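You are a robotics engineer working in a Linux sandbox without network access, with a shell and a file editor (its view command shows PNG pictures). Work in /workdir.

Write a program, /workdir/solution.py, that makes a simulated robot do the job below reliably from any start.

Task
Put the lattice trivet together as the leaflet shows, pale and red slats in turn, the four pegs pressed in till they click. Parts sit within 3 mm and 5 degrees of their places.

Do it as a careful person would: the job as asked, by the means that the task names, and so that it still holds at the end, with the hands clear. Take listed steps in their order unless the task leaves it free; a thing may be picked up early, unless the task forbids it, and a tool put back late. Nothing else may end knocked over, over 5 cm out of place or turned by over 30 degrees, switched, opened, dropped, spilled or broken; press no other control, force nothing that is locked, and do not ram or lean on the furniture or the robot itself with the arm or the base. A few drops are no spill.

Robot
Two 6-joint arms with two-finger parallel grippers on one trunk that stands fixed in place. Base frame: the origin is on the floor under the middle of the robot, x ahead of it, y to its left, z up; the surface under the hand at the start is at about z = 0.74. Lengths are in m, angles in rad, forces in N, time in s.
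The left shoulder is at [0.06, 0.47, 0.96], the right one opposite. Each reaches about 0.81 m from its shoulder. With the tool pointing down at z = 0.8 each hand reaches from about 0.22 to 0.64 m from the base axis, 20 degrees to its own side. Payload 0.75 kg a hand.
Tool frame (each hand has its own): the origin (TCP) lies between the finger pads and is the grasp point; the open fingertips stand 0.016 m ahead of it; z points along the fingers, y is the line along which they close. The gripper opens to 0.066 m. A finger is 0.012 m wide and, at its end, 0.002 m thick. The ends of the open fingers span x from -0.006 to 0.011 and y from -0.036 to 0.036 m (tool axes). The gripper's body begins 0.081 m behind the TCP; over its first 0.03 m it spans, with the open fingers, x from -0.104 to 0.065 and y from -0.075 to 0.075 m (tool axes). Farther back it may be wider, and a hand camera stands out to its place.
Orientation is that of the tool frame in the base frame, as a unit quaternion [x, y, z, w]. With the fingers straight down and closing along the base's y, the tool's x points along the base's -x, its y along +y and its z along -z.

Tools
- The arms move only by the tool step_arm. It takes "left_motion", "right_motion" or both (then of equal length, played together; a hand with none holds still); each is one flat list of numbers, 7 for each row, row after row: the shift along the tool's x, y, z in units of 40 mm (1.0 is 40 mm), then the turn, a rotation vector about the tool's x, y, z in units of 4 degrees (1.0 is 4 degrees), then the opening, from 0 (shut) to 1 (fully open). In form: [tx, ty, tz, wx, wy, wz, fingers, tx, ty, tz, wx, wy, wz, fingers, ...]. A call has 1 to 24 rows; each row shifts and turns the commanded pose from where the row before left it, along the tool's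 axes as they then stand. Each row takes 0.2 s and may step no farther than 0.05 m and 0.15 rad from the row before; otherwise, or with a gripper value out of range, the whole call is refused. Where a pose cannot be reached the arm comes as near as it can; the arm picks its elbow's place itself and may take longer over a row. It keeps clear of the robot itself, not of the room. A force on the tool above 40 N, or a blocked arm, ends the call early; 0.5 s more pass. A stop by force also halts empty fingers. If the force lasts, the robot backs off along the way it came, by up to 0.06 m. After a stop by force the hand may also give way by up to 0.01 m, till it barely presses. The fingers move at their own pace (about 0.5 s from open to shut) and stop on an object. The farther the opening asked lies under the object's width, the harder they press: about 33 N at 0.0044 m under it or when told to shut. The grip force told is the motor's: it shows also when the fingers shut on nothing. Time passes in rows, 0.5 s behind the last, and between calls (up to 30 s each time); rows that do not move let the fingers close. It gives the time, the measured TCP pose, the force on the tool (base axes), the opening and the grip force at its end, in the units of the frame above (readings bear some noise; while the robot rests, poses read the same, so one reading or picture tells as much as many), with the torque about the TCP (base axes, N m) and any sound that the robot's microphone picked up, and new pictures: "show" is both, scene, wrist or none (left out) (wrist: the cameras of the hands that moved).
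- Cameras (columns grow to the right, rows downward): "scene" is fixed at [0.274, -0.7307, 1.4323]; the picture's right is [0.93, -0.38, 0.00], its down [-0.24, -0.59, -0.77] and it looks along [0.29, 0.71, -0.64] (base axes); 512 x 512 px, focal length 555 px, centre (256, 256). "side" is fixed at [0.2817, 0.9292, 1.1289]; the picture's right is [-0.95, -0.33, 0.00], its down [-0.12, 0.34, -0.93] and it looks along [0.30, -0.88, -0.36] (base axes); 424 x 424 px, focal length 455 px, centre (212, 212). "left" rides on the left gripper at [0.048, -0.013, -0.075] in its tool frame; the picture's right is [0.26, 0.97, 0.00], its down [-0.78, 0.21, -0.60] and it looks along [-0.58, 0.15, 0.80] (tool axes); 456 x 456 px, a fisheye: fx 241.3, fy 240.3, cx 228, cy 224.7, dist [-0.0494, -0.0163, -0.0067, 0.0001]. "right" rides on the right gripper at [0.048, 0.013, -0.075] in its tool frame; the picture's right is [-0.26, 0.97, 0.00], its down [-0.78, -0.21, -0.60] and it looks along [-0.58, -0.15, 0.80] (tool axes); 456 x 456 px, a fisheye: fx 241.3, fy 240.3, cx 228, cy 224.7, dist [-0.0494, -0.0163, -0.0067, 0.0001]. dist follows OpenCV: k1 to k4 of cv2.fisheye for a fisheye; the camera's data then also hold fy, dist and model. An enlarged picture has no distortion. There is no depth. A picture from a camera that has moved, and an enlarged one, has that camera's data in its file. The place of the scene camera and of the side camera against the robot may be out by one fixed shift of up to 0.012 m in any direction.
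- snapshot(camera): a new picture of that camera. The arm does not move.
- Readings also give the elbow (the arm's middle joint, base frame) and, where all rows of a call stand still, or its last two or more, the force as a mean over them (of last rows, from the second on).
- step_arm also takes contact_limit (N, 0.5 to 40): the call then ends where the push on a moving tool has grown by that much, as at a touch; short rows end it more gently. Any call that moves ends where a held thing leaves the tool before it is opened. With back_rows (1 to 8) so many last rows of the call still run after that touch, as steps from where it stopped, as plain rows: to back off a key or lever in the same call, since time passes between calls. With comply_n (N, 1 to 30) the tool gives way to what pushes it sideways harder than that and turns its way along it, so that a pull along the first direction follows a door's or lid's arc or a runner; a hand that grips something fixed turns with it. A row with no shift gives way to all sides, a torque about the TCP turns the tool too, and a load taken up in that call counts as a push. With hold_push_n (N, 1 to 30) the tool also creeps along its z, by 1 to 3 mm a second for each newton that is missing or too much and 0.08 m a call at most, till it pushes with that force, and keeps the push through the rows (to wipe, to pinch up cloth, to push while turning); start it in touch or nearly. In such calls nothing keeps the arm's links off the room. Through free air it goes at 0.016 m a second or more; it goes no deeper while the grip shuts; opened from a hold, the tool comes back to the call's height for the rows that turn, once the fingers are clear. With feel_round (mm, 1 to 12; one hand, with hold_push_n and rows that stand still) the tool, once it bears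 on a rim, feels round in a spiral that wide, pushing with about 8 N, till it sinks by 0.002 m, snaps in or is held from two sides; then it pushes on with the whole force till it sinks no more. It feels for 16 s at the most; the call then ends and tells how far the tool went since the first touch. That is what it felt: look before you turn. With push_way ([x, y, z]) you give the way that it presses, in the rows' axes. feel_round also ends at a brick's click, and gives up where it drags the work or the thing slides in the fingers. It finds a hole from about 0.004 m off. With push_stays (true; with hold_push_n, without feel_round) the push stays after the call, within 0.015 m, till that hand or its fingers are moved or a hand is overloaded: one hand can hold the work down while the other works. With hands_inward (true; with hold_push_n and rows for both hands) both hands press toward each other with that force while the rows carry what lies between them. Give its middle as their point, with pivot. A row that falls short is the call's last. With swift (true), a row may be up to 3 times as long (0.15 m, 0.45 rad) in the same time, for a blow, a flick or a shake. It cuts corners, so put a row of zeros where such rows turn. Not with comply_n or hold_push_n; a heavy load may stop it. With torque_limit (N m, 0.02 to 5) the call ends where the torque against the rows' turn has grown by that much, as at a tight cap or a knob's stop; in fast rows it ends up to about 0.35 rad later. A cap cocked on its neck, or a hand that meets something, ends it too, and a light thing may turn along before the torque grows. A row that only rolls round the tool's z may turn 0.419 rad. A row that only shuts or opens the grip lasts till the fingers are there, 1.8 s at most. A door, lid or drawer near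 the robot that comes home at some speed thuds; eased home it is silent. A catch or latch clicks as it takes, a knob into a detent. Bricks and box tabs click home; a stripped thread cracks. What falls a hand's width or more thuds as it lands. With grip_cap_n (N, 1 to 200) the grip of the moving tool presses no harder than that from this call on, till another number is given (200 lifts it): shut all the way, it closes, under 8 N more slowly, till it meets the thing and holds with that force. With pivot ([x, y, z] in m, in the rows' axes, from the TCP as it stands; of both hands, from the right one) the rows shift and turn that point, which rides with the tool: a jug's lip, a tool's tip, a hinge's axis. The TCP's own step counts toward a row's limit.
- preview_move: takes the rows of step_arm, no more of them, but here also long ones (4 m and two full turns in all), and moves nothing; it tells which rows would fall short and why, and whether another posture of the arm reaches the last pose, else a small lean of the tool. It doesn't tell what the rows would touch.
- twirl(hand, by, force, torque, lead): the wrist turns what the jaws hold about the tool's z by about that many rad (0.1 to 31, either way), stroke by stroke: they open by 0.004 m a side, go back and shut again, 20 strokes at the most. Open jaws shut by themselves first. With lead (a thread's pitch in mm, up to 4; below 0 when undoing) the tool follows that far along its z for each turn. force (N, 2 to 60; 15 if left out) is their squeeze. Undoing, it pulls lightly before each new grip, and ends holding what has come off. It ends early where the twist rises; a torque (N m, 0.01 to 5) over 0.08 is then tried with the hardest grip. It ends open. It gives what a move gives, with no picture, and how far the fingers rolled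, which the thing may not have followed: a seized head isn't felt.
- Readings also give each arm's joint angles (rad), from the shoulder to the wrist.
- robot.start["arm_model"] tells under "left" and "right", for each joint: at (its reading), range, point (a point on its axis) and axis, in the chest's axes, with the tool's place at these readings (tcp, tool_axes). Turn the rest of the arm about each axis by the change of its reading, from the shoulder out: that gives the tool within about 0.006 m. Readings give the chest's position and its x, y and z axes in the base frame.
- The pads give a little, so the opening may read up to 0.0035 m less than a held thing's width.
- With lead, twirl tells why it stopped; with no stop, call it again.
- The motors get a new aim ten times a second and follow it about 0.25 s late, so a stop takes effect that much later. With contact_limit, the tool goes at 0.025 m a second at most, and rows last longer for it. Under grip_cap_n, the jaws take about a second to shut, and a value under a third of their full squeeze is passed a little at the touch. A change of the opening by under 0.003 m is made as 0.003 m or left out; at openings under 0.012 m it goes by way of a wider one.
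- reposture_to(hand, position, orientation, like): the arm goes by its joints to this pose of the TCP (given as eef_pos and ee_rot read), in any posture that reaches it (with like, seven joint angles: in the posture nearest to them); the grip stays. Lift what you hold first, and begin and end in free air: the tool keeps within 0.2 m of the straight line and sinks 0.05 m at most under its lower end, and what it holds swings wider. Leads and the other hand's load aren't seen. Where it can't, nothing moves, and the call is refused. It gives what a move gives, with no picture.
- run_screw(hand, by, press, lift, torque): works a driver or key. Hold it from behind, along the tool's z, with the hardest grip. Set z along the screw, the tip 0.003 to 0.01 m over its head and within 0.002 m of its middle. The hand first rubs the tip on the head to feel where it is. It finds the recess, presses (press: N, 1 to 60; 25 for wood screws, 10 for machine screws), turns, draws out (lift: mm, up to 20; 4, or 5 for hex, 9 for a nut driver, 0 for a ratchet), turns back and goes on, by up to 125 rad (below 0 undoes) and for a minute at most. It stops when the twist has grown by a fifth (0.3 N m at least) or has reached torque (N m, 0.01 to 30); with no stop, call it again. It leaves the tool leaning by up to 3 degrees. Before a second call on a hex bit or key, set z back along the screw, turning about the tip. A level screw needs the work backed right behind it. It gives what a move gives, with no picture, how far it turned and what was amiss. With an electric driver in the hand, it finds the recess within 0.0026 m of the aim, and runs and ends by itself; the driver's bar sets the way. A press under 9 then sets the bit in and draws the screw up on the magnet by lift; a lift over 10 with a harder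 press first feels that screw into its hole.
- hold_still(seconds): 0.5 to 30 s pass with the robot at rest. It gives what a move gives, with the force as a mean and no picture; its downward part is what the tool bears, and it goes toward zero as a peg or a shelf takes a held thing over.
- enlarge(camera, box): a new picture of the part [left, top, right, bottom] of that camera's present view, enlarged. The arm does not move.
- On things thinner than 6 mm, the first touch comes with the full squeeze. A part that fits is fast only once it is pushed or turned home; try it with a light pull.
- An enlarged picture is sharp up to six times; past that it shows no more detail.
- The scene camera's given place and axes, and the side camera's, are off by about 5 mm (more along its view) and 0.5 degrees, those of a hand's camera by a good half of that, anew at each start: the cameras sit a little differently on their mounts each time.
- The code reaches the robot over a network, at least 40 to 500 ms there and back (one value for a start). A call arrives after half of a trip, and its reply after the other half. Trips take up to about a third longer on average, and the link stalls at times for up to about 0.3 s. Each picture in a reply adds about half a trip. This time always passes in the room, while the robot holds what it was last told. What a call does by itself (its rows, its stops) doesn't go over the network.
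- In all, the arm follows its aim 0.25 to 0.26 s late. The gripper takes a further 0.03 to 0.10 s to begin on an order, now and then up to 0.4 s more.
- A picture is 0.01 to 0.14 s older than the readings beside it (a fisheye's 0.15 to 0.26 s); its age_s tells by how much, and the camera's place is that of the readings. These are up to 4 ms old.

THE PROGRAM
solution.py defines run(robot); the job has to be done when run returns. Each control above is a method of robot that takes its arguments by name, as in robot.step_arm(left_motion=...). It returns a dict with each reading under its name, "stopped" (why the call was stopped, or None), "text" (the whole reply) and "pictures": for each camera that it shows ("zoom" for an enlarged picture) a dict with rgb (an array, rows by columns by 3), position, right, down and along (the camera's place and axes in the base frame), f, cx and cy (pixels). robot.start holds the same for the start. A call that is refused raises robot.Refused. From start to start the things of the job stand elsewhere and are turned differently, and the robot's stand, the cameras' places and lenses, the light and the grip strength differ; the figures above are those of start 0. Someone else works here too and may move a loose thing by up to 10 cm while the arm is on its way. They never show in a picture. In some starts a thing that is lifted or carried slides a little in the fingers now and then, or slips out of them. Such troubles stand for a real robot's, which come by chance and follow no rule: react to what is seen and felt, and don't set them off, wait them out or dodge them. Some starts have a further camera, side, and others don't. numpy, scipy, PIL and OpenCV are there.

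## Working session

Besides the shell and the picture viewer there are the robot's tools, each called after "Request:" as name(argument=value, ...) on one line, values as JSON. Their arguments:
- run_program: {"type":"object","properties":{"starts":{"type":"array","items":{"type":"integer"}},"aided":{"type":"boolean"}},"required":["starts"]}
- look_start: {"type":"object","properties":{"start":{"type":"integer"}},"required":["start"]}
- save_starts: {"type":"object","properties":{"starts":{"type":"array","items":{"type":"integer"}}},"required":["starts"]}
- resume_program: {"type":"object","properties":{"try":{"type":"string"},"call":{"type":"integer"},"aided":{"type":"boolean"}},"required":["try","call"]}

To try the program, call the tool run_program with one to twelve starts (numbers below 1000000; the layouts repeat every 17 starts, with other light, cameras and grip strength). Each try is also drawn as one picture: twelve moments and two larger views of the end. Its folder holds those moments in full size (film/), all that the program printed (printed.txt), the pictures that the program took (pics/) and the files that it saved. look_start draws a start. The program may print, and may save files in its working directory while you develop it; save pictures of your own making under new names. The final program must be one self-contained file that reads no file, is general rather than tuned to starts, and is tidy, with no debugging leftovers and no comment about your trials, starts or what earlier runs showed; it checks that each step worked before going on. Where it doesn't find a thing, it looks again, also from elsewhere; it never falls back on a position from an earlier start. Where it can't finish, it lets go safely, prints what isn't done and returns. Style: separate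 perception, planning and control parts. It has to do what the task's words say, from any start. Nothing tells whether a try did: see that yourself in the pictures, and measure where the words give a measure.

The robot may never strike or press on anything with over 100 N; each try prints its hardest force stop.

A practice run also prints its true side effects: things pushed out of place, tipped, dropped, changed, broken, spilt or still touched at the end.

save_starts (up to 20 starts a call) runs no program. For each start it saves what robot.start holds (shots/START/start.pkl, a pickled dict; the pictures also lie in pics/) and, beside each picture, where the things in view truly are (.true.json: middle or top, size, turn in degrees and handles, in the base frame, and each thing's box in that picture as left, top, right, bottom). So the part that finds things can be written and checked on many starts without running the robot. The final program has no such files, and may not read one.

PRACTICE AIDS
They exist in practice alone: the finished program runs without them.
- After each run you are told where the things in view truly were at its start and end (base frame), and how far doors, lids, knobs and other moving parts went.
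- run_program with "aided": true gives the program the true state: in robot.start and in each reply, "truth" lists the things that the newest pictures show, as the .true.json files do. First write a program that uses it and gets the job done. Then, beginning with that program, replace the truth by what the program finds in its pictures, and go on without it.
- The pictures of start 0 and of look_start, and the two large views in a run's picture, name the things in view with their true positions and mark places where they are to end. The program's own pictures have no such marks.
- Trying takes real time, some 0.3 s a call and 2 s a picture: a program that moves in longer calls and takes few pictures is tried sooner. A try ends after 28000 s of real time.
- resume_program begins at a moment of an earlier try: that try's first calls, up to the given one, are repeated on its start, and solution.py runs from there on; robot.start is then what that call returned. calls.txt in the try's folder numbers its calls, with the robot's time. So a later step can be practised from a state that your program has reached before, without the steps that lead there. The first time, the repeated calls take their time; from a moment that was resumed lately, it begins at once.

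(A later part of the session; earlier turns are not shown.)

```bash
cd /workdir; cat src/p0_head.py src/p1_model.py
```

```text
"""Puts the lattice trivet together with two arms and their hand cameras.

The file has five parts: models (geometry, shapes, kinematics), perception,
planning, control, and the job that ties them together.
"""
import functools
import itertools

import cv2
import numpy as np
from scipy.optimize import least_squares
from scipy.spatial.transform import Rotation

MM = 0.001
DEG = np.pi / 180
X, Y, Z = np.eye(3)


class Trouble(Exception):
    """A step did not work out."""


# =============================================================================
# Models: geometry
# =============================================================================

def turn(vector):
    """Rotation matrices of rotation vectors."""
    vector = np.array(vector, float)
    return Rotation.from_rotvec(vector.reshape(-1, 3)).as_matrix().reshape(vector.shape + (3,))


def rotvec(rotation):
    """Rotation vectors of rotation matrices or poses."""
    matrix = np.array(rotation[..., :3, :3])
    return Rotation.from_matrix(matrix.reshape(-1, 3, 3)).as_rotvec().reshape(matrix.shape[:-1])


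def pose(rotation=np.eye(3), position=(0, 0, 0)):
    """Homogeneous matrices from rotations and positions."""
    rotation, position = np.asarray(rotation), np.asarray(position)
    out = np.zeros(np.broadcast_shapes(rotation.shape[:-2], position.shape[:-1]) + (4, 4))
    out[..., :3, :3], out[..., :3, 3], out[..., 3, 3] = rotation, position, 1
    return out


def shift(vector):
    return pose(position=vector)


def spin(axis, angle):
    return pose(turn(np.multiply.outer(angle, axis)))


def nudge(twist):
    """The pose of a six-vector: a rotation vector, then a shift."""
    return pose(turn(twist[..., :3]), twist[..., 3:])


def twist_of(step):
    return np.concatenate([rotvec(step), step[..., :3, 3]], -1)


def flat_pose(x, y, z, yaw):
    return pose(turn(np.multiply.outer(yaw, Z)), np.stack(np.broadcast_arrays(x, y, z), -1))


def yaw_of(where):
    return np.arctan2(where[..., 1, 0], where[..., 0, 0])


def inverse(where):
    back = np.swapaxes(where[..., :3, :3], -1, -2)
    return pose(back, -(back @ where[..., :3, 3:])[..., 0])


def apply(where, points):
    return points @ np.swapaxes(where[..., :3, :3], -1, -2) + where[..., None, :3, 3]


def between(start, end, share):
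    """Poses on the straight way from one pose to another."""
    share = np.asarray(share)[..., None]
    rotation = start[:3, :3] @ turn(share * rotvec(inverse(start) @ end))
    return pose(rotation, start[:3, 3] + share * (end[:3, 3] - start[:3, 3]))


def norm(vectors):
    return np.linalg.norm(vectors, axis=-1)


def unit(vectors):
    return vectors / np.maximum(norm(vectors), 1e-12)[..., None]


def wrap(angle, period=2 * np.pi):
    return (angle + period / 2) % period - period / 2


def combinations(*values):
    """Every combination of the given values, as one array for each of them."""
    return [grid.ravel() for grid in np.meshgrid(*values, indexing="ij")]


def box_points(box, spacing):
    """Points spread over the faces of a box, given by two opposite corners."""
    low, high = np.asarray(box, float)
    axes = [np.linspace(a, b, int(np.ceil((b - a) / spacing)) + 1) for a, b in zip(low, high)]
    points = np.stack(combinations(*axes), 1)
    return points[((points == low) | (points == high)).any(1)]


def box_distance(points, box):
    """Distance of points from a box, negative inside."""
    excess = np.maximum(box[0] - points, points - box[1])
    return norm(np.maximum(excess, 0)) + np.minimum(excess.max(-1), 0)


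def first_hit(eye, points, boxes):
    """Where the rays from eye through points first meet boxes; 1 is at the point."""
    ray = points - eye
    ray = np.where(np.abs(ray) < 1e-9, 1e-9, ray)[:, None]
    a, b = (boxes[:, 0] - eye) / ray, (boxes[:, 1] - eye) / ray
    near, far = np.minimum(a, b).max(-1), np.maximum(a, b).min(-1)
    return np.where((near < far) & (far > 0), near, np.inf).min(1)


# =============================================================================
# Models: the parts of the trivet
# =============================================================================

TABLE = 0.74
BOARD_THICKNESS = 0.010
FRAME_HEIGHT = 0.025
POCKET_DEPTH = 0.020
RUNNER_ROWS = np.array([-45, 0, 45]) * MM
SLAT_ROWS = np.array([-86, -43, 0, 43, 86]) * MM
HOLE_X, HOLE_Y = 0.130, 0.068
NOTCH_WIDTH = 0.013
CHAMFER = 0.0015


def line_edge(start, end, face, other_face, convex=True):
    """Samples of an edge: point, tangent, its faces' normals, convexity, length."""
    start, end = np.asarray(start, float), np.asarray(end, float)
    length = norm(end - start)
    count = max(3, int(length / 0.005))
    points = start + np.outer((np.arange(count) + 0.8) / (count + 0.6), end - start)
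    rest = np.r_[unit(end - start), face, other_face, convex, length / count]
    return np.c_[points, np.tile(rest, (count, 1))]


def round_edge(centre, radius, face, outward=1):
    """Samples of a cylinder's rim, or with outward -1 of a hole's."""
    angles = np.arange(16) * np.pi / 8
    spokes = np.c_[np.cos(angles), np.sin(angles), 0 * angles]
    return np.c_[centre + radius * spokes, np.cross(Z, spokes), np.tile(face, (16, 1)),
                 outward * spokes, np.ones(16), np.full(16, radius * np.pi / 8)]


def prism_edges(outline, axis, depth, pocket=False):
    """Edges of a prism that reaches from its anticlockwise outline against axis."""
    ahead = np.roll(outline, -1, 0)
    normals = unit(np.cross(ahead - outline, axis)) * (-1 if pocket else 1)
    drop, edges = -depth * axis, []
    for i, (a, b) in enumerate(zip(outline, ahead)):
        if norm(b - a) > 2 * CHAMFER:
            edges.append(line_edge(a, b, axis, normals[i]))
            edges.append(line_edge(a + drop, b + drop, axis if pocket else -axis, normals[i], not pocket))
        edges.append(line_edge(a, a + drop, normals[i - 1], normals[i], normals[i - 1] @ (b - a) < 0))
    return edges


def rectangle(half_x, half_y, z):
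    return np.array([[-half_x, -half_y, z], [half_x, -half_y, z], [half_x, half_y, z], [-half_x, half_y, z]])


class Shape:
    """A part's solid as boxes and its edges as samples, z up as in the finished trivet."""

    def __init__(self, name, material, boxes, edges=(np.zeros((0, 14)),)):
        self.name, self.material = name, material
        self.boxes = np.sort(np.array(boxes, float), axis=1)
        self.bounds = np.array([self.boxes[:, 0].min(0), self.boxes[:, 1].max(0)])
        self.size = self.bounds[1] - self.bounds[0]
        self.edges = np.vstack(edges)
        self.symmetries = spin(Z, np.array([0, np.pi]))

    def points(self):
        return np.vstack([box_points(box, 0.013) for box in self.boxes])

    def edges_from(self, eye):
        """The edge samples for an eye at this place in the shape's frame."""
        return self.edges

    def covers(self, eye, points):
        """Whether the rays from eye through points meet the shape's material."""
        return np.isfinite(first_hit(eye, points, self.boxes))


class NotchedBar(Shape):
    """A runner (notches up, way 1) or a slat (notches down, way -1)."""

    def __init__(self, name, material, length, height, rows, depth, way):
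        half, top, side, c = length / 2, height / 2, 0.006, CHAMFER
        ends = np.r_[half, np.add.outer(rows[::-1], [NOTCH_WIDTH / 2, -NOTCH_WIDTH / 2]).ravel(), -half]
        profile = [(-half, -top), (half, -top)]
        boxes = [[[-half, -side, -top * way], [half, side, (top - depth) * way]]]
        for a, b in ends.reshape(-1, 2):
            profile += [(a, top - depth)] * bool(a < half)
            profile += [(a, top - c), (a - c, top), (b + c, top), (b, top - c)]
            profile += [(b, top - depth)] * bool(b > -half)
            boxes.append([[a, -side, -top * way], [b, side, top * way]])
        outline = np.array([(x, -side * way, z * way) for x, z in profile])
        super().__init__(name, material, boxes, prism_edges(outline, -Y * way, 2 * side))
        self.teeth = ends.reshape(-1, 2).mean(1)


class EndBar(Shape):
    def __init__(self):
        edges = prism_edges(rectangle(0.085, 0.014, 0.006), Z, 0.012)
        for x, way in itertools.product((-HOLE_Y, HOLE_Y), (-1, 1)):
            edges.append(round_edge([x, 0, 0.006 * way], 0.0047, Z * way, 0))
        super().__init__("end bar", "dark", [[[-0.085, -0.014, -0.006], [0.085, 0.014, 0.006]]], edges)
        self.symmetries = np.vstack([self.symmetries, self.symmetries @ spin(X, np.pi)])
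        self.teeth = np.linspace(-0.072, 0.072, 7)


class Peg(Shape):
    """A peg with its origin in the middle of its head and its shaft along -z."""

    CYLINDERS = ((0.009, -0.006, 0.006), (0.004, -0.031, -0.006))

    def __init__(self):
        boxes = [[[-r, -r, low], [r, r, high]] for r, low, high in self.CYLINDERS]
        edges = [round_edge([0, 0, 0.006], 0.0087, Z), round_edge([0, 0, -0.006], 0.009, -Z),
                 round_edge([0, 0, -0.031], 0.0028, -Z)]
        super().__init__("peg", "brass", boxes, edges)
        self.boxes = self.boxes * [0.8, 0.8, 1]
        self.points = self.edges[:, :3]
        self.symmetries = spin(Z, np.arange(24) * 15 * DEG)

    def edges_from(self, eye):
        edges, towards = [self.edges], unit(eye * [1, 1, 0])
        for (radius, low, high), way in itertools.product(self.CYLINDERS, (-1, 1)):
            side = radius * way * np.cross(Z, towards)
            for a, b in ((low + MM, (low + high) / 2), ((low + high) / 2, high - MM)):
                edges.append(line_edge(side + a * Z, side + b * Z, towards, -towards))
        return np.vstack(edges)

    def covers(self, eye, points):
        ray, hit = points - eye, np.zeros(len(points), bool)
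        nearest = -(ray[:, :2] @ eye[:2]) / np.maximum((ray[:, :2] ** 2).sum(1), 1e-12)
        for radius, low, high in self.CYLINDERS:
            ends = (np.array([[low], [high]]) - eye[2]) / np.where(ray[:, 2] == 0, 1e-9, ray[:, 2])
            share = np.clip(nearest, ends.min(0), ends.max(0))
            hit |= norm(eye[:2] + share[:, None] * ray[:, :2]) < radius
        return hit


class Frame(Shape):
    """The frame with its origin in the middle of its top; its material is the grey floor."""

    OUTER, INNER, SLOT_END, SLOT_HALF = (0.145, 0.085), (0.115, 0.075), 0.1367, 0.0066

    def __init__(self):
        (ox, oy), (ix, iy), end, low = self.OUTER, self.INNER, self.SLOT_END, -FRAME_HEIGHT
        steps = np.r_[-iy, np.add.outer(RUNNER_ROWS, [-self.SLOT_HALF, self.SLOT_HALF]).ravel(), iy]
        side = [(end if i % 2 else ix, y, 0) for i in range(7) for y in steps[i:i + 2]]
        pocket = np.vstack([side, np.multiply(side, [-1, -1, 0])])
        edges = prism_edges(rectangle(ox, oy, 0), Z, FRAME_HEIGHT) + prism_edges(pocket, Z, POCKET_DEPTH, True)
        edges = [edge[edge[:, 2] > low + MM] for edge in edges]
        boxes = [[[-ox, -oy, low], [ox, oy, -POCKET_DEPTH]]]
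        for way in (-1, 1):
            boxes += [[[-ox, way * iy, low], [ox, way * oy, 0]], [[way * end, -oy, low], [way * ox, oy, 0]]]
            boxes += [[[way * ix, a, low], [way * ox, b, 0]] for a, b in steps.reshape(-1, 2)]
            edges += [round_edge([way * HOLE_X, y, 0], 0.0044, Z, 0) for y in (-HOLE_Y, HOLE_Y)]
        super().__init__("frame", "grey", boxes, edges)

    def covers(self, eye, points):
        floor = first_hit(eye, points, self.boxes[:1])
        return floor < first_hit(eye, points, self.boxes[1:] + np.array([[-1e-5], [1e-5]]))


FRAME = Frame()
RUNNER = NotchedBar("runner", "dark", 0.272, 0.020, SLAT_ROWS, 0.010, 1)
PALE_SLAT = NotchedBar("pale slat", "pale", 0.146, 0.026, RUNNER_ROWS, 0.007, -1)
RED_SLAT = NotchedBar("red slat", "red", 0.146, 0.026, RUNNER_ROWS, 0.007, -1)
END_BAR = EndBar()
PEG = Peg()

# The leaflet's steps in order: a shape and its place in the frame's frame.
STEPS = (
    [(RUNNER, flat_pose(0, y, -0.010, 0)) for y in RUNNER_ROWS]
    + [(PALE_SLAT, flat_pose(x, 0, -0.004, np.pi / 2)) for x in SLAT_ROWS[::2]]
    + [(RED_SLAT, flat_pose(x, 0, -0.004, np.pi / 2)) for x in SLAT_ROWS[1::2]]
    + [(END_BAR, flat_pose(x, 0, 0.006, np.pi / 2)) for x in (-HOLE_X, HOLE_X)]
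    + [(PEG, flat_pose(x, y, 0.018, 0)) for x in (-HOLE_X, HOLE_X) for y in (-HOLE_Y, HOLE_Y)]
)


@functools.lru_cache(None)
def assembly(steps):
    """The frame with the parts of these steps in their places, as one shape."""
    members = [(FRAME, pose())] + [STEPS[step] for step in steps]
    edges = [np.c_[apply(place, shape.edges[:, :3]),
                   (shape.edges[:, 3:12].reshape(-1, 3) @ place[:3, :3].T).reshape(-1, 9), shape.edges[:, 12:]]
             for shape, place in members]
    return Shape("trivet", "grey", np.vstack([apply(place, shape.boxes) for shape, place in members]), edges)


class Thing:
    """A shape at a pose, and how well the pictures bear that out."""

    evidence = match = seen = 0.0

    def __init__(self, shape, where, score=1.0):
        self.shape, self.pose, self.score = shape, where, score

    @property
    def position(self):
        return self.pose[:3, 3]

    @property
    def points(self):
        return apply(self.pose, self.shape.points)

    @property
    def extent(self):
        """Opposite corners of the level box around it."""
        corners = apply(self.pose, np.stack(combinations(*self.shape.bounds.T), 1))
        return np.array([corners.min(0), corners.max(0)])


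def block(name, x, y, z, holes=()):
    """A plain box with its origin in the middle of its foot, and holes along its top."""
    edges = prism_edges(rectangle(x / 2, y / 2, z), Z, z) + [round_edge([at, 0, z], 0.0046, Z, 0) for at in holes]
    return Shape(name, "wood", [[[-x / 2, -y / 2, 0], [x / 2, y / 2, z]]], edges)


def ground(points, things):
    """The height of what lies under points: the table, or one of these level things."""
    heights = np.full(points.shape[:-1], TABLE)
    for thing in things:
        near = ((points[..., :2] > thing.extent[0, :2]) & (points[..., :2] < thing.extent[1, :2])).all(-1)
        local = apply(inverse(thing.pose), points[near])[:, None, :2]
        low, high = np.moveaxis(thing.shape.boxes, 1, 0)
        over = ((local > low[:, :2]) & (local < high[:, :2])).all(-1)
        heights[near] = np.maximum(heights[near], (over * (thing.position[2] + high[:, 2])).max(1))
    return heights


class Scene:
    """What is known of the table; the fitted parts are kept by step, in the frame's frame."""

    def __init__(self):
        self.table = self.frame = None
        self.fixtures, self.loose, self.fitted = [], [], {}

    def parts(self):
        return self.loose + [Thing(part.shape, self.frame.pose @ part.pose) for part in self.fitted.values()]

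    def things(self, without=None, fitted=True):
        things = self.fixtures + [self.frame] * bool(self.frame) + (self.parts() if fitted else self.loose)
        return [thing for thing in things if thing is not without]


# =============================================================================
# Models: the arms
# =============================================================================

UPPER_ARM = np.array([0.05955, 0, 0.3])
FOREARM = 0.3
HAND = 0.1997
JOINT_LOW = np.array([-1.6, -1.6, 0.15, -2.2, 0.12, -2.85])
JOINT_HIGH = np.array([1.6, 1.18, 2.9, 2.2, 2.1, 2.85])
FULL_OPENING = 0.066
FINGERTIP = np.array([0.0025, 0, 0.016])
FINGERTIP_HALF_WIDTH = 0.005

# Cross sections of a finger: z, least and greatest x, inner and outer y from its pad.
FINGER = np.array([[16, -2.4, 7.4, 0, 2.6], [-20, -16, 14, 3, 18.5], [-32, -22, 16, 4.5, 22],
                   [-40, -26, 25, 5, 24], [-48, -28, 27, 5.5, 25], [-75, -21, 20, 6.5, 25]]) * MM


def finger_corners(gap, heights):
    """Corners of both fingers' cross sections, by finger, height and corner."""
    z, low, high, inner, outer = [np.interp(-heights, -FINGER[:, 0], column) for column in FINGER.T]
    corners = np.array([[x, gap / 2 + y, z] for x in (low, high) for y in (inner, outer)]).transpose(2, 0, 1)
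    return np.array([corners, corners * [1, -1, 1]])


class Hand(Shape):
    """The gripper at a gap, in the tool frame, with the room that its points should keep."""

    BODY = np.array([[[-22, -75, -100], [22, 75, -70]], [[-35, -30, -200], [35, 30, -90]],
                     [[38, -24, -86], [61, 24, -66]], [[-108, -23, -136], [-66, 23, -95]]]) * MM

    def __init__(self, gap):
        corners = finger_corners(gap, np.array([16, 12, 8, 3, -3, -11, -20, -32, -42, -55, -70]) * MM)
        slices = np.concatenate([corners[:, :-1], corners[:, 1:]], 2).reshape(-1, 8, 3)
        super().__init__("hand", "dark", np.vstack([np.stack([slices.min(1), slices.max(1)], 1), self.BODY]))
        middles = (corners[:, :, :2] + corners[:, :, 2:]) / 2
        self.points = np.vstack([corners.reshape(-1, 3), middles.reshape(-1, 3)]
                                + [box_points(box, 0.03) for box in self.BODY])
        self.margins = 0.04 * norm(self.points * [1, 0.5, 1] - FINGERTIP)


class Fingertips(Shape):
    """The outlines of both fingertips at a gap, about the place of the camera that sees them."""

    RIDGES = np.array([[[7.4, 2.6, 16], [12.4, 14.1, -10]], [[7.4, -0.3, 16], [-2.3, -0.3, 16]],
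                       [[-2.3, -0.3, 16], [-11.5, 2.1, -10]]]) * MM

    def __init__(self, gap, camera):
        ridges = [(ridge + Y * gap / 2) * [1, way, 1] - camera for way in (1, -1) for ridge in self.RIDGES]
        edges = [line_edge(*np.linspace(a, b, 3)[i:i + 2], X, -X) for a, b in ridges for i in (0, 1)]
        super().__init__("fingertips", "dark", [[[0, 0, -1], [MM, MM, -0.9]]], edges)
        self.corners = [np.vstack(ridges[:3]), np.vstack(ridges[3:])]

    def covers(self, eye, points):
        def flat(places):
            return np.float32((places - eye)[:, :2] / (places - eye)[:, 2:])
        hulls = [cv2.convexHull(flat(corners)) for corners in self.corners]
        return np.array([any(cv2.pointPolygonTest(hull, spot.tolist(), False) > 0 for hull in hulls)
                         for spot in flat(points)])


class Kinematics:
    """Joint readings and tool poses of one arm, with corrections of its joints, base and hand."""

    def __init__(self, side, corrections=np.zeros(18)):
        self.sign = -1 if side == "left" else 1
        self.shoulder = np.array([0.06, -0.47 * self.sign, 0.96])
        self.offsets = corrections[:6]
        self.base = shift(self.shoulder) @ nudge(corrections[6:12])
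        self.hand = shift(HAND * Z) @ nudge(corrections[12:])

    def links(self, joints):
        """Poses of the elbow, the wrist and the tool."""
        q = np.moveaxis(joints + self.offsets, -1, 0)
        elbow = self.base @ spin(Z, self.sign * q[0]) @ spin(Y, q[1]) @ shift(UPPER_ARM)
        wrist = elbow @ spin(Y, q[2]) @ shift(FOREARM * Z)
        return elbow, wrist, wrist @ spin(Z, self.sign * q[3]) @ spin(Y, q[4]) @ spin(Z, self.sign * q[5]) @ self.hand

    def tool(self, joints):
        return self.links(joints)[2]

    def joints(self, tool):
        wrist = inverse(self.base) @ tool @ inverse(self.hand)
        x, y, z = np.moveaxis(wrist[..., :3, 3], -1, 0)
        upper, skew = norm(UPPER_ARM), np.arctan2(UPPER_ARM[0], UPPER_ARM[2])
        bend = np.arccos(np.clip((x * x + y * y + z * z - upper ** 2 - FOREARM ** 2) / (2 * upper * FOREARM), -1, 1))
        waist = np.arctan2(y, x)
        shoulder = (np.arctan2(np.hypot(x, y), z) - skew
                    - np.arctan2(FOREARM * np.sin(bend), upper + FOREARM * np.cos(bend)))
        rest = inverse(spin(Z, waist) @ spin(Y, shoulder + bend + skew)) @ wrist
        return np.stack([self.sign * waist, shoulder, bend + skew,
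                         self.sign * np.arctan2(rest[..., 1, 2], rest[..., 0, 2]),
                         np.arccos(np.clip(rest[..., 2, 2], -1, 1)),
                         self.sign * np.arctan2(rest[..., 2, 1], -rest[..., 2, 0])], -1) - self.offsets

    def stretch(self, tool):
        """Distance from the shoulder to the wrist."""
        return norm((tool @ inverse(self.hand))[..., :3, 3] - self.base[:3, 3])

    def reaches(self, tool, limit):
        """Whether tool poses lie within this stretch and the joints' ranges."""
        near = self.stretch(tool) < limit
        joints = self.joints(tool[near])
        near[near] = ((joints > JOINT_LOW) & (joints < JOINT_HIGH)).all(-1)
        return near

    def shoulder_load(self, joints):
        """Torque of the arm's weight at the shoulder."""
        elbow, wrist, tool = [norm(link[..., :2, 3] - self.shoulder[:2]) for link in self.links(joints)]
        return 8.8 * elbow + 7.0 * wrist + 3.8 * tool
```

```bash
cd /workdir; cat src/p2_picture.py
```

```text
# =============================================================================
# Perception: pictures
# =============================================================================

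def camera_pose(data):
    axes = np.array([data["right"], data["down"], data["along"]]).T
    return pose(Rotation.from_matrix(axes).as_matrix(), data["position"])


class Lens:
    """Maps between points in a camera's frame and its pixels."""

    def __init__(self, data):
        self.size = data["rgb"].shape[0]
        self.focal = np.array([data["f"], data.get("fy", data["f"])])
        self.centre = np.array([data["cx"], data["cy"]])
        self.distortion = np.r_[1, data["dist"]] if data.get("model") == "fisheye" else None

    def project(self, points):
        if self.distortion is None:
            scale = 1 / np.maximum(points[..., 2], 1e-4)
        else:
            radius = norm(points[..., :2]) + 1e-12
            angle = np.minimum(np.arctan2(radius, points[..., 2]), 1.3)
            scale = angle * np.polyval(self.distortion[::-1], angle ** 2) / radius
        return points[..., :2] * scale[..., None] * self.focal + self.centre

    def open_pixels(self, mount, gap, margin):
        """The pixels that show more than the fingers and the rim of the lens."""
        mask = np.zeros((self.size, self.size), np.uint8)
        if self.distortion is None:
            mask[:] = 1
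        else:
            cv2.circle(mask, tuple(int(c) for c in self.centre), int(0.97 * self.focal[0]), 1, -1)
            mask[int(self.centre[1] + 0.7 * self.focal[1]):] = 0
        heights = np.sort(np.r_[FINGER[:, 0], -0.005, -0.06])
        corners = apply(inverse(mount), finger_corners(gap, heights).reshape(-1, 3)).reshape(2, -1, 4, 3)
        for finger in corners:
            for a, b in zip(finger, finger[1:]):
                ends = np.vstack([a, b])
                pixels = self.project((ends[:, None] + ends[None]).reshape(-1, 3) / 2)
                cv2.fillConvexPoly(mask, cv2.convexHull(np.clip(pixels, -5000, 5000).astype(np.int32)), 0)
        mask[[0, -1]] = mask[:, [0, -1]] = 0
        return cv2.distanceTransform(mask, cv2.DIST_L2, 3) > margin


def sample(image, pixels, interpolation=cv2.INTER_LINEAR):
    """An image's values at pixel positions; zero outside of it."""
    pixels = np.asarray(pixels - 0.5, np.float32)
    return cv2.remap(image, pixels if pixels.ndim == 3 else pixels[None], None, interpolation).reshape(
        pixels.shape[:-1] + image.shape[2:])


# How much a pixel looks like each material, as weights of its log red, green and blue.
CUES = {
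    "grey": (-1.0, 0.0, 1.0),
    "dark": (0.8, -1.9, 0.75),
    "red": (1.0, -1.6, 0.5),
    "pale": (-1.7, 1.0, 0.95),
    "brass": (0.3, 0.7, -1.3),
    "wood": (-0.3, 1.3, -1.0),
}


class Picture:
    """A hand camera's picture. Its pose follows the arm's latest calibration."""

    def __init__(self, arm, data, calibrated=True):
        self.arm, self.joints, self.lens = arm, arm.joints, Lens(data)
        self.data, self.rgb = data, data["rgb"]
        self.light = cv2.GaussianBlur((self.rgb.astype(np.float32) / 255) ** 2.2, (0, 0), 0.7)
        self.log = np.log(cv2.GaussianBlur(self.rgb.astype(np.float32), (0, 0), 0.7) + 12)
        margin = self.lens.focal[0] * (0.017 if calibrated else 0.06)
        self.usable = self.lens.open_pixels(arm.mount, arm.gap, margin).astype(np.uint8)
        self.cues = {material: cue_of(self.log, material) for material in CUES}

    @property
    def pose(self):
        return self.arm.kinematics.tool(self.joints) @ self.arm.mount

    def edginess(self):
        """How strong an edge runs near each pixel, for eight directions of its normal."""
        down, right = np.gradient(self.log, axis=(0, 1))
        maps = []
        for angle in np.arange(8) * np.pi / 8:
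            slope = norm(right * np.float32(np.cos(angle)) + down * np.float32(np.sin(angle))) * self.usable
            slope = cv2.dilate(slope / (slope + 0.08), np.ones((3, 3)))
            maps.append(cv2.GaussianBlur(slope, (0, 0), 1) - 0.5 * cv2.GaussianBlur(slope, (0, 0), 6))
        return np.array(maps)

    def pixels(self, points):
        return self.lens.project(apply(inverse(self.pose), points))

    def shows(self, points):
        return sample(self.usable, self.pixels(points), cv2.INTER_NEAREST) > 0


# =============================================================================
# Perception: fitting a shape's edges
# =============================================================================

class EdgeSamples:
    """The edges of a shape that a picture should show, and where it does show them."""

    def __init__(self, picture, shape, where, around):
        self.picture, self.shape, self.material = picture, shape, shape.material
        self.to_camera = inverse(picture.pose) @ where
        self.eye = eye = inverse(self.to_camera)[:3, 3]
        edges = shape.edges_from(eye)
        facing = [((eye - edges[:, :3]) * edges[:, i:i + 3]).sum(1) >= 0 for i in (6, 9)]
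        edges = edges[np.where(edges[:, 12] > 0, facing[0] | facing[1], facing[0] & facing[1])]
        edges = edges[first_hit(eye, edges[:, :3], shape.boxes + np.array([[3e-4], [-3e-4]])) > 1]
        self.whole_length = edges[:, 13].sum()
        seen = picture.shows(apply(where, edges[:, :3])) if len(edges) else np.zeros(0, bool)
        for other in around:
            to_other = inverse(other.pose) @ where
            grown = other.shape.boxes + np.array([[-4e-4], [4e-4]])
            seen &= first_hit(apply(to_other, eye[None])[0], apply(to_other, edges[:, :3]), grown) > 1
        self.points, tangents, self.lengths = edges[seen, :3], edges[seen, 3:6], edges[seen, 13]
        self.spans = self.project(self.points[:, None] + np.outer(self.lengths, (-0.9, 0.9))[..., None] * tangents[:, None])
        across = np.cross(tangents, unit(eye - self.points))
        self.lengths = self.lengths * norm(across)
        self.across = across = unit(across)
        self.pixels = self.project(self.points)
        along = unit(self.project(self.points + 1e-4 * tangents) - self.pixels)
        moved = (self.project(self.points + 1e-4 * across) - self.pixels) / 1e-4
        normals = moved - along * (moved * along).sum(1)[:, None]
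        self.normals, self.scales = unit(normals), norm(normals)
        self.jacobian = np.c_[np.cross(self.points, across), across] * self.scales[:, None]
        sides = [shape.covers(eye, self.points + way * 8e-4 * across) for way in (1, -1)]
        self.polarity = sides[0].astype(int) - sides[1]

    def project(self, points):
        return self.picture.lens.project(apply(self.to_camera, points))

    def slope(self, lines):
        light = sample(self.picture.light, lines)
        return 0.4 * norm(np.gradient(light, axis=1) / (light.mean(1, keepdims=True) + 0.01))

    def search(self, width, by_material):
        """Offset and strength of the picture's edge near each sample."""
        step = max(0.5, width / 5)
        offsets = np.arange(-int(3 * width / step) - 3, int(3 * width / step) + 4) * step
        lines = self.pixels[:, None] + offsets[None, :, None] * self.normals[:, None]
        if by_material:
            slope = np.gradient(sample(self.picture.cues[self.material], lines), axis=1)
            slope = np.maximum(slope * self.polarity[:, None], 0)
        else:
            slope = self.slope(lines)
        slope = slope / step * sample(self.picture.usable, lines, cv2.INTER_NEAREST)
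        weights = (slope * np.exp(-0.25 * (offsets / width) ** 2)) ** 4
        return (weights @ offsets) / (weights.sum(1) + 1e-30), weights.max(1) ** 0.25

    def contrast(self):
        """How much more the shape's side of each sample looks like its material."""
        steps = np.array([-2.2, 2.2])[None, :, None] * self.normals[:, None]
        cue = sample(self.picture.cues[self.material], self.pixels[:, None] + steps)
        return (cue[:, 1] - cue[:, 0]) * self.polarity

    def purity(self):
        """How free the shape's side of each sample is of edges that aren't the shape's own."""
        foreign = self.picture.usable.copy()
        cv2.polylines(foreign, np.round(self.spans - 0.5).astype(np.int32), False, 0, 5)
        inside = self.points[:, None] + np.outer(self.polarity, np.linspace(0, 0.009, 28))[..., None] * self.across[:, None]
        covered = self.shape.covers(self.eye, inside.reshape(-1, 3)).reshape(inside.shape[:2])
        pixels = self.project(inside)
        slope = self.slope(pixels) / np.maximum(norm(np.gradient(pixels, axis=1)), 0.3)
        strays = (slope * covered * sample(foreign, pixels, cv2.INTER_NEAREST)).max(1)
        return 1 / (1 + (strays / 0.06) ** 4 * (self.shape is not PEG))

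    def directions(self):
        """Which of eight directions each sample's normal has, and weights that favour the rare ones."""
        directions = np.round(np.arctan2(*self.normals.T[::-1]) * 8 / np.pi).astype(int) % 8
        return directions, np.bincount(directions)[directions] ** -0.5


def likely_poses(picture, guess, poses, count, around=()):
    """Those of many poses near a guess whose edges agree best with a picture, and differ."""
    edges = EdgeSamples(picture, guess.shape, guess.pose, around)
    some = np.s_[::1 + len(edges.points) // 200]
    pixels = picture.lens.project(apply(inverse(picture.pose) @ poses, edges.points[some]))
    columns, rows = np.moveaxis(np.clip(pixels, 0, picture.lens.size - 1).astype(int), -1, 0)
    directions, weights = [values[some] for values in edges.directions()]
    scores, chosen = picture.edginess[directions, rows, columns] @ weights, []
    while len(chosen) < count and len(weights):
        best = np.argmax(scores)
        chosen.append(poses[best])
        scores[norm(pixels - pixels[best]).max(1) < 5] = -np.inf
    return chosen


def widths_from(pixels):
    """Ever narrower search widths for a first guess that may be this far off."""
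    return list(np.geomspace(max(pixels, 2), 1.7, int(4 * np.log(max(pixels, 2) / 1.7)) + 2)) + [1.4, 1.2, 1.2]


def fit_edges(pictures, guess, pixels, spread, around=(), axes=np.eye(3), by_material=True):
    """Fits a thing to pictures; spread is the guess's doubt in turn and shift along axes."""
    shape, where = guess.shape, guess.pose
    into_axes = np.kron(np.eye(2), axes.T @ where[:3, :3]) / np.asarray(spread)[:, None]
    prior = into_axes.T @ into_axes
    for width in widths_from(pixels):
        information, pull = prior.copy(), prior @ twist_of(inverse(where) @ guess.pose)
        found = []
        for picture in pictures:
            edges = EdgeSamples(picture, shape, where, around)
            if len(edges.points) > 5:
                offsets, strengths = edges.search(width, by_material and width > 1.5)
                found.append((edges, offsets, np.minimum(strengths / 0.05, 1)))
        if not found:
            return Thing(shape, guess.pose, 0)
        jacobian = np.vstack([edges.jacobian for edges, _, _ in found])
        offsets, strengths = [np.concatenate([item[i] for item in found]) for i in (1, 2)]
        step = np.zeros(6)
        for robustness in (1.5, 0.6, 0.35):
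            misses = offsets - jacobian @ step
            weighted = jacobian.T * strengths / (1 + (misses / (robustness * width)) ** 2) / (0.8 * width) ** 2
            step = np.linalg.solve(information + weighted @ jacobian, pull + weighted @ offsets)
        where = where @ nudge(step)
    matches = strengths * np.exp(-(misses / 0.8) ** 2)
    lengths = np.concatenate([edges.lengths for edges, _, _ in found])
    outline = np.concatenate([edges.polarity != 0 for edges, _, _ in found]) * lengths
    contrast = np.concatenate([np.clip(edges.contrast() / 0.12, 0, 1) for edges, _, _ in found])
    thing = Thing(shape, where, outline @ (np.sqrt(matches) * contrast) / (outline.sum() + 1e-9))
    thing.evidence = lengths @ (matches - 0.35)
    weights = np.concatenate([edges.directions()[1] for edges, _, _ in found])
    thing.match = weights @ (matches * np.concatenate([edges.purity() for edges, _, _ in found])) / weights.sum()
    thing.seen = max(edges.lengths.sum() / edges.whole_length for edges, _, _ in found)
    thing.information = weighted @ jacobian
    return thing


# =============================================================================
# Perception: finding things on the table
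# =============================================================================

MAP_CORNER, MAP_CELL, MAP_SHAPE = np.array([0.10, -0.70]), 0.002, (400, 700)


def map_points(heights):
    rows, columns = np.indices(MAP_SHAPE) * MAP_CELL
    return np.dstack([rows + MAP_CORNER[0], columns + MAP_CORNER[1], np.broadcast_to(heights, MAP_SHAPE)])


def from_above(pictures, heights):
    """The pictures' log colours at these heights over the map, less their median, and where they hold."""
    points, total, count = map_points(heights), 0, 0
    for picture in pictures:
        pixels, steepness = picture.pixels(points), unit(picture.pose[:3, 3] - points)[..., 2]
        weights = sample(picture.usable, pixels, cv2.INTER_NEAREST) * np.maximum(steepness - 0.45, 0) ** 2
        colours = sample(picture.log, pixels)
        if weights.any():
            colours -= np.median(colours[weights > 0][::9], 0)
        total, count = total + colours * weights[..., None], count + weights
    return np.float32(total / (count[..., None] + 1e-9)), np.float32(count > 0.005)


def cue_of(colours, material):
    return colours @ np.float32(CUES[material])


def stencil(rectangles, margin, yaw, reach):
    """Rectangles (middle x, half length, half width), grown by a margin and turned, on the map's grid."""
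    rows, columns = (np.indices((2 * reach + 1,) * 2) - reach) * MAP_CELL
    local = np.dstack([rows, columns]) @ turn(yaw * Z)[:2, :2]
    inside = [np.add(halves, margin) - np.abs(local - (x, 0)) for x, *halves in rectangles]
    return np.float32(np.clip(np.divide(inside, MAP_CELL) + 0.5, 0, 1).prod(-1).max(0))


def peaks(scores, least, count, apart):
    """The cells of the best scores that lie apart from each other."""
    best = (scores > least) & (scores == cv2.dilate(scores, np.ones((2 * int(apart / MAP_CELL) + 1,) * 2)))
    return sorted(map(tuple, np.argwhere(best)), key=lambda cell: -scores[cell])[:count]


def find_outline(cue, holds, rectangles, border, yaws, least, count, apart):
    """Places (x, y, yaw) where an outline made of rectangles stands out from its border on the map."""
    reach = int(max(np.hypot(abs(x) + a + border, b + border) for x, a, b in rectangles) / MAP_CELL) + 1
    rows, columns = np.nonzero(holds)
    if not len(rows):
        return []
    window = np.s_[rows.min():rows.max() + 1, columns.min():columns.max() + 1]
    layers = np.dstack([cue * holds, holds])[window]
    scores = []
    for yaw in yaws:
        core, whole, grown = [stencil(rectangles, more * border, yaw, reach) for more in (-2, 0, 1)]
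        means, shares = [], 1
        for kernel in (whole - core, grown - whole):
            total = cv2.filter2D(layers, -1, kernel / kernel.sum(), borderType=cv2.BORDER_CONSTANT)
            means.append(total[..., 0] / np.maximum(total[..., 1], 0.05))
            shares = np.minimum(shares, total[..., 1])
        scores.append((means[0] - means[1]) * np.clip(1.4 * shares - 0.3, 0, 1))
    corner = MAP_CORNER + np.array([rows.min(), columns.min()]) * MAP_CELL
    return [(*(corner + np.array(cell) * MAP_CELL), yaws[np.argmax([score[cell] for score in scores])])
            for cell in peaks(np.max(scores, 0), least, count, apart)]


def find_frame(picture, contents=()):
    """The frame as one picture shows it, or None; contents are the parts in its own frame."""
    colours, holds = from_above([picture], TABLE + 0.012)
    cue = cue_of(colours, "grey")
    found = []
    for x, y, yaw in find_outline(cue, holds, [(0, *FRAME.INNER)], 0.016, np.arange(20) * 9 * DEG, 0.05, 3, 0.04):
        frame = Thing(FRAME, flat_pose(x, y, TABLE + FRAME_HEIGHT, yaw))
        for pixels in (14, 4):
            frame = fit_frame([picture], frame.pose, pixels, contents)
        found.append(frame)
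    return max((frame for frame in found if is_sure(frame)), key=lambda frame: frame.evidence, default=None)


def fit_frame(pictures, where, pixels, contents=(), around=(), spread=(0.06,) * 3 + (0.02,) * 3):
    around = [Thing(part.shape, where @ part.pose) for part in contents] + list(around)
    return fit_edges(pictures, Thing(FRAME, where), pixels, spread, around)


def is_sure(thing):
    return thing.score > 0.6 and thing.seen > 0.3


def fit_resting(pictures, guess, pixels, around):
    """Fits a thing that is taken to rest as the guess does."""
    tilt = 0.04 if guess.shape is PEG else 0.01
    return fit_edges(pictures, guess, pixels, (tilt, tilt, 0.15, 0.015, 0.015, 0.0015), around)


def fit_held(picture, guess):
    """Fits a thing that lies flat between the pads of the picture's hand, and may have slid."""
    tool, grid = picture.arm.tool, np.arange(-5, 6) * 0.0016
    x, z, pitch = combinations(grid, grid[1:-1], np.arange(-14, 15) * (0.06 if guess.shape is PEG else 0.016))
    pad = tool @ shift(FINGERTIP - 0.006 * Z)
    poses = pad @ flat_pose(x, 0, z, 0) @ spin(Y, pitch) @ inverse(pad) @ guess.pose
    spread = (0.015, 0.1, 0.015, 0.004, 0.0005, 0.003)
    fits = [fit_edges([picture], Thing(guess.shape, where), 2.5, spread, (), tool[:3, :3], False)
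            for where in [guess.pose] + likely_poses(picture, guess, poses, 4)]
    return max(fits, key=lambda fit: fit.match + 0.05 * (fit is fits[0]))


def track_trivet(picture, where, steps, around):
    """Fits the frame, with the parts of these steps in it, near where it was."""
    guess, grid = Thing(assembly(tuple(sorted(steps))), where), np.arange(-6, 7) * 0.002
    x, y, yaw = combinations(grid, grid, np.arange(-4, 5) * 0.014)
    spread = (0.004, 0.004, 0.02, 0.003, 0.003, 0.0015)
    fits = [fit_edges([picture], Thing(guess.shape, start), 3, spread, around, by_material=False)
            for start in likely_poses(picture, guess, where @ flat_pose(x, y, 0, yaw), 2, around)]
    return max(fits, key=lambda fit: fit.match, default=guess)
```

```bash
cd /workdir; cat src/p2x_find.py src/p3_calib.py
```

```text
# =============================================================================
# Perception: what else stands on the table
# =============================================================================

BOARD = block("board", 0.33, 0.24, BOARD_THICKNESS)
HOLDER = block("peg holder", 0.220, 0.026, 0.028, (-0.09, -0.03, 0.03, 0.09))
HOLDER_OFFSET = 0.098
LEAFLET = Shape("leaflet", "grey", [[[0, -0.22, 0], [0.12, 0.22, 0.30]]])
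LEAFLET_LEAN = 27 * DEG


def disc(diameter):
    return cv2.getStructuringElement(cv2.MORPH_ELLIPSE, (int(diameter / MAP_CELL) | 1,) * 2)


def blobs(mask, narrowest):
    """The outlines, in cells, of those patches of a mask that are this wide."""
    mask = cv2.morphologyEx(np.uint8(mask), cv2.MORPH_OPEN, disc(narrowest))
    return cv2.findContours(mask, cv2.RETR_EXTERNAL, cv2.CHAIN_APPROX_NONE)[0]


def footprints(things, margin=0.0):
    """The cells of the map that things cover, or come this near to."""
    mask = np.zeros(MAP_SHAPE, np.uint8)
    for thing in things:
        cells = (thing.points[:, 1::-1] - MAP_CORNER[::-1]) / MAP_CELL
        cv2.fillConvexPoly(mask, cv2.convexHull(np.round(cells).astype(np.int32)), 1)
    return cv2.dilate(mask, disc(2 * margin)) > 0


def best_views(pictures, points, count=3):
    """The pictures that show points most fully and from nearest by."""
    merits = [picture.shows(points).mean() ** 2 / norm(picture.pose[:3, 3] - points.mean(0)) ** 2 for picture in pictures]
    return [pictures[i] for i in np.argsort(merits)[::-1][:count] if merits[i] > 0.2 * max(merits)]


def find_table(colours, holds):
    """The cells of the map that belong to the table."""
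    bare = (np.ptp(colours, axis=2) < 0.16) & (colours.mean(2) > -0.8) & (holds > 0)
    outline = cv2.convexHull(max(blobs(bare, 0.02), key=cv2.contourArea))
    return cv2.fillConvexPoly(np.zeros(MAP_SHAPE, np.uint8), outline, 1) > 0


def find_cloths(colours, holds):
    """Wide patches of strong colour, as low heaps."""
    vivid = np.uint8((colours[..., 0] - colours[..., 1:].min(2) > 0.28) & (holds > 0))
    cloths = []
    for outline in blobs(cv2.morphologyEx(vivid, cv2.MORPH_CLOSE, disc(0.03)), 0.036):
        if cv2.contourArea(outline) * MAP_CELL ** 2 > 0.006:
            spots = MAP_CORNER + outline[:, 0, ::-1] * MAP_CELL
            strips = np.array_split(spots[np.argsort(spots[:, 0])], 6)
            boxes = [[[*strip.min(0) + [0, 0.01], 0], [*strip.max(0) - [0, 0.01], 0.03]] for strip in strips]
            cloths.append(Thing(Shape("cloth", "cloth", boxes), shift(TABLE * Z)))
    return cloths


def find_leaflet(colours, holds, boards):
    """The leaflet beyond the boards, from the white band along its foot."""
    middle = np.mean([board.position for board in boards], 0)
    beyond = (map_points(TABLE)[..., 0] > middle[0] + 0.13) & (np.abs(map_points(TABLE)[..., 1] - middle[1]) < 0.235)
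    cue, yaws = np.clip(cue_of(colours, "grey"), 0, 0.25), np.arange(84, 97, 2) * DEG
    return [Thing(LEAFLET, flat_pose(x, y, TABLE, yaw - np.pi / 2) @ shift(-0.02 * X) @ spin(Y, LEAFLET_LEAN))
            for x, y, yaw in find_outline(cue, holds * beyond, [(0, 0.21, 0.015)], 0.02, yaws, 0.0, 1, 0.1)]


def find_boards(colours, holds):
    cue, yaws = np.clip(cue_of(colours, "wood"), -0.03, 0.12), np.arange(-12, 12.5) * DEG
    return [Thing(BOARD, flat_pose(x, y, TABLE, yaw))
            for x, y, yaw in find_outline(cue, holds, [(0, *BOARD.size[:2] / 2)], 0.008, yaws, 0.02, 2, 0.2)]


def find_holder(pictures, boards):
    """The peg holder along the outer side of one of the boards, which is set true by it."""
    x, y, yaw = combinations(np.arange(-16, 17) * 0.002, np.arange(-4, 5) * 0.002, np.arange(-2, 3) * 0.015)
    fits = []
    for board in boards:
        place = shift([0, np.sign(board.position[1]) * HOLDER_OFFSET, BOARD_THICKNESS])
        guess = Thing(HOLDER, board.pose @ place)
        views, spread = best_views(pictures, guess.points), (1e-4, 1e-4, 0.02, 0.003, 0.003, 1e-5)
        fits += [(fit_edges(views, Thing(HOLDER, start), 2, spread, by_material=False), board, place)
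                 for start in likely_poses(views[0], guess, guess.pose @ flat_pose(x, y, 0, yaw), 3)]
    holder, board, place = max(fits, key=lambda fit: fit[0].match)
    board.pose = holder.pose @ inverse(place)
    return holder


def find_fixtures(pictures):
    """The table's cells, and what stands on it apart from the trivet's parts."""
    colours, holds = from_above(pictures, TABLE + 0.008)
    boards = find_boards(colours, holds)
    if len(boards) < 2:
        raise Trouble("the boards with the parts are not in sight")
    beside = holds * (ground(map_points(TABLE), boards) == TABLE)
    others = [find_holder(pictures, boards)] + find_leaflet(colours, holds, boards) + find_cloths(colours, beside)
    return find_table(colours, holds), boards + others


# =============================================================================
# Perception: the loose parts
# =============================================================================

DEBUG = []
PEG_LYING = 79 * DEG


def laid_down(shape, where, face, supports):
    """How a bar comes to rest at a level place when it is rolled by so many quarter turns."""
    along = np.linspace(-0.49, 0.49, 24) * shape.size[0]
    height, width = shape.size[2 - face % 2], shape.size[1 + face % 2]
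    heights = ground(apply(where, along[:, None, None] * X + np.outer([-0.2, 0.2], width * Y)), supports).max(1)
    near, far = combinations(np.arange(12), np.arange(12, 24))
    slopes = (heights[far] - heights[near]) / (along[far] - along[near])
    middles = heights[near] - slopes * along[near]
    best = np.argmax(middles - 1e-5 * np.abs(slopes))
    return (flat_pose(*where[:2, 3], middles[best], yaw_of(where)) @ spin(Y, -np.arctan(slopes[best]))
            @ shift(height / 2 * Z) @ spin(X, face * np.pi / 2))


def peg_laid_down(spot, heading, supports):
    """How a peg lies with its head at a spot and its shaft pointing back from a heading."""
    where = flat_pose(*spot[:2], 0, heading)
    head, tip = ground(apply(where, np.outer([-0.003, -0.029], X)), supports)
    tilt = PEG_LYING + np.clip((tip - head) / 0.027, -0.6, 0.6)
    return shift((head + 0.009 * np.sin(tilt) + 0.006 * np.abs(np.cos(tilt))) * Z) @ where @ spin(Y, tilt)


def fit_loose(pictures, guess, around):
    """Fits a part whose rest is only roughly known."""
    tilt, yaw = (0.1, 0.2) if guess.shape is PEG else (0.03, 0.06)
    return fit_edges(pictures, guess, 5, (tilt, tilt, yaw, 0.006, 0.006, 0.003), around)


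def find_pegs(pictures, cue, holds, supports, around, count):
    cue, guesses = np.clip(cue, 0, 0.8), []
    lying, upright = [(0, 0.006, 0.009), (-0.018, 0.012, 0.004)], [(0, 0.008, 0.008)]
    for x, y, yaw in find_outline(cue, holds, lying, 0.006, np.arange(24) * 15 * DEG, 0.12, count + 3, 0.012):
        guesses.append(peg_laid_down((x, y), yaw, supports))
    for x, y, _ in find_outline(cue, holds, upright, 0.006, [0], 0.12, count + 3, 0.012):
        height = ground(np.array([[x, y, 0]]), supports)[0]
        guesses += [flat_pose(x, y, height + 0.006, 0) @ spin(Y, np.pi * (height < TABLE + 0.03))]
    return [fit_loose(best_views(pictures, guess.points), guess, around) for guess in (Thing(PEG, where) for where in guesses)]


def find_bars(shape, pictures, cue, holds, supports, around, count):
    half_sizes = (shape.size[0] / 2, 0.013 if shape is END_BAR else 0.008)
    yaws = np.linspace(0, np.pi, int(300 * half_sizes[0]), endpoint=False)
    along, across, twist = combinations(np.arange(-8, 9) * 0.002, np.arange(-3, 4) * 0.002, np.arange(-3, 4) * 0.003)
    slips = flat_pose(along, across, 0, twist / half_sizes[0])
    found = []
    for x, y, yaw in find_outline(np.clip(cue, -0.15, 0.4), holds, [(0, *half_sizes)], 0.012, yaws, 0.03, count + 3, 0.016):
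        fits = []
        for face in range(2 if shape is END_BAR else 4):
            level = flat_pose(x, y, 0, yaw)
            guess = Thing(shape, laid_down(shape, level, face, supports))
            views = best_views(pictures, guess.points)
            fits += [fit_loose(views, Thing(shape, start), around) for start in
                     likely_poses(views[0], guess, level @ slips @ inverse(level) @ guess.pose, 2, around)]
        found += sorted(fits, key=merit)[-1:]
    return found


def merit(part):
    return part.score * part.match


def overlaps(part, other):
    """Whether two finds take up much the same room."""
    inside = box_distance(apply(inverse(other.pose), part.points), other.shape.bounds) < 0.003
    return inside.mean() > 0.3


def find_parts(pictures, scene, wanted):
    """Loose parts that the scene doesn't hold yet; wanted tells how many of each shape at most."""
    around = scene.things()
    clutter = [thing for thing in around if thing.shape is LEAFLET or thing.shape.material == "cloth"]
    supports = [thing for thing in around if thing not in clutter + scene.loose]
    colours, holds = from_above(pictures, ground(map_points(TABLE), supports) + 0.009)
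    holds *= ~footprints(clutter, 0.012) & scene.table
    found = []
    for shape, count in wanted.items():
        cue, free = cue_of(colours, shape.material), holds * ~footprints(scene.loose + found, 0.003)
        finder = find_pegs if shape is PEG else functools.partial(find_bars, shape)
        parts = sorted(finder(pictures, cue, free, supports, around + found, count), key=merit, reverse=True)
        for part in parts:
            core = apply(part.pose, np.outer(np.linspace(-0.4, 0.4, 9) * (shape.size[0] if shape is not PEG else 0.01), X))
            part.colour = np.median(sample(colours, (core[:, 1::-1] - MAP_CORNER[::-1]) / MAP_CELL + 0.5), 0)
        DEBUG.extend(parts)
        for part in parts:
            if count and merit(part) > 0.25 and not any(overlaps(part, other) for other in found + scene.parts()):
                found.append(part)
                count -= 1
    return found


# =============================================================================
# Perception: calibrating the arms
# =============================================================================

def locate_camera(arm, pictures):
    """The camera's pose in the tool frame, from the open fingertips in its pictures."""
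    blend = Picture(arm, dict(pictures[0].data, rgb=np.median([picture.rgb for picture in pictures], 0)))
    blend.usable[:] = 1
    camera = arm.mount[:3, 3]
    guess = Thing(Fingertips(arm.gap, camera), arm.tool @ shift(camera))
    tips = fit_edges([blend], guess, 9, (0.004,) * 6)
    return shift(camera) @ inverse(tips.pose) @ blend.pose if tips.score > 0.6 else arm.mount


class Sighting:
    """The frame as one picture showed it, while it stood at its stay'th place."""

    JOINT_DOUBT = 0.001

    def __init__(self, picture, frame, stay):
        self.arm, self.joints, self.stay = picture.arm, picture.joints, stay
        self.in_camera = inverse(picture.pose) @ frame.pose
        tools = self.arm.kinematics.tool(self.joints + self.JOINT_DOUBT * np.eye(6))
        swings = twist_of(inverse(frame.pose) @ tools @ self.arm.mount @ self.in_camera)
        covariance = 2 * np.linalg.inv(frame.information + np.eye(6)) + swings.T @ swings + 2e-8 * np.eye(6)
        self.weight = np.linalg.cholesky(np.linalg.inv(covariance)).T

    @property
    def pose(self):
        return self.arm.kinematics.tool(self.joints) @ self.arm.mount @ self.in_camera


def calibrate(arms, sightings):
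    """Corrects the arms' kinematics; gives the frame's places and each sighting's misfit."""
    doubt = np.array([15, 8, 8, 50, 30, 30, 4, 5, 4, 4, 2, 1.5, 4, 4, 4, 1, 1, 1.5]) * 1e-3
    stays = sorted({sighting.stay for sighting in sightings})
    stay_of = np.array([stays.index(sighting.stay) for sighting in sightings])
    arm_of = np.array([arms.index(sighting.arm) for sighting in sightings])
    joints, in_camera, weights = [np.array([getattr(sighting, name) for sighting in sightings])
                                  for name in ("joints", "in_camera", "weight")]

    def unpack(values):
        models = [Kinematics(arm.side, part * doubt) for arm, part in zip(arms, values[:36].reshape(2, 18))]
        x, y, yaw = values[36:].reshape(-1, 3).T
        return models, flat_pose(x, y, TABLE + FRAME_HEIGHT, yaw)

    def misfits(values):
        models, places = unpack(values)
        cameras = np.zeros((len(sightings), 4, 4))
        for i, arm in enumerate(arms):
            cameras[arm_of == i] = models[i].tool(joints[arm_of == i]) @ arm.mount
        return (weights @ twist_of(inverse(places[stay_of]) @ cameras @ in_camera)[..., None])[..., 0]

    def residuals(values, trust):
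        return np.r_[(misfits(values) * trust[:, None]).ravel(), values[:36]]

    lasts = {sighting.stay: sighting.pose for sighting in sightings}
    values = np.r_[np.zeros(36), np.ravel([[*lasts[stay][:2, 3], yaw_of(lasts[stay])] for stay in stays])]
    trust = np.ones(len(sightings))
    for limit in (30, 10, 5, 4):
        values = least_squares(residuals, values, args=(trust,), loss="soft_l1", f_scale=2, x_scale="jac",
                               max_nfev=8).x
        trust = 1 / (1 + (norm(misfits(values)) / limit) ** 4)
    models, places = unpack(values)
    for arm, model in zip(arms, models):
        arm.kinematics = model
    return dict(zip(stays, places)), norm(misfits(values))
```

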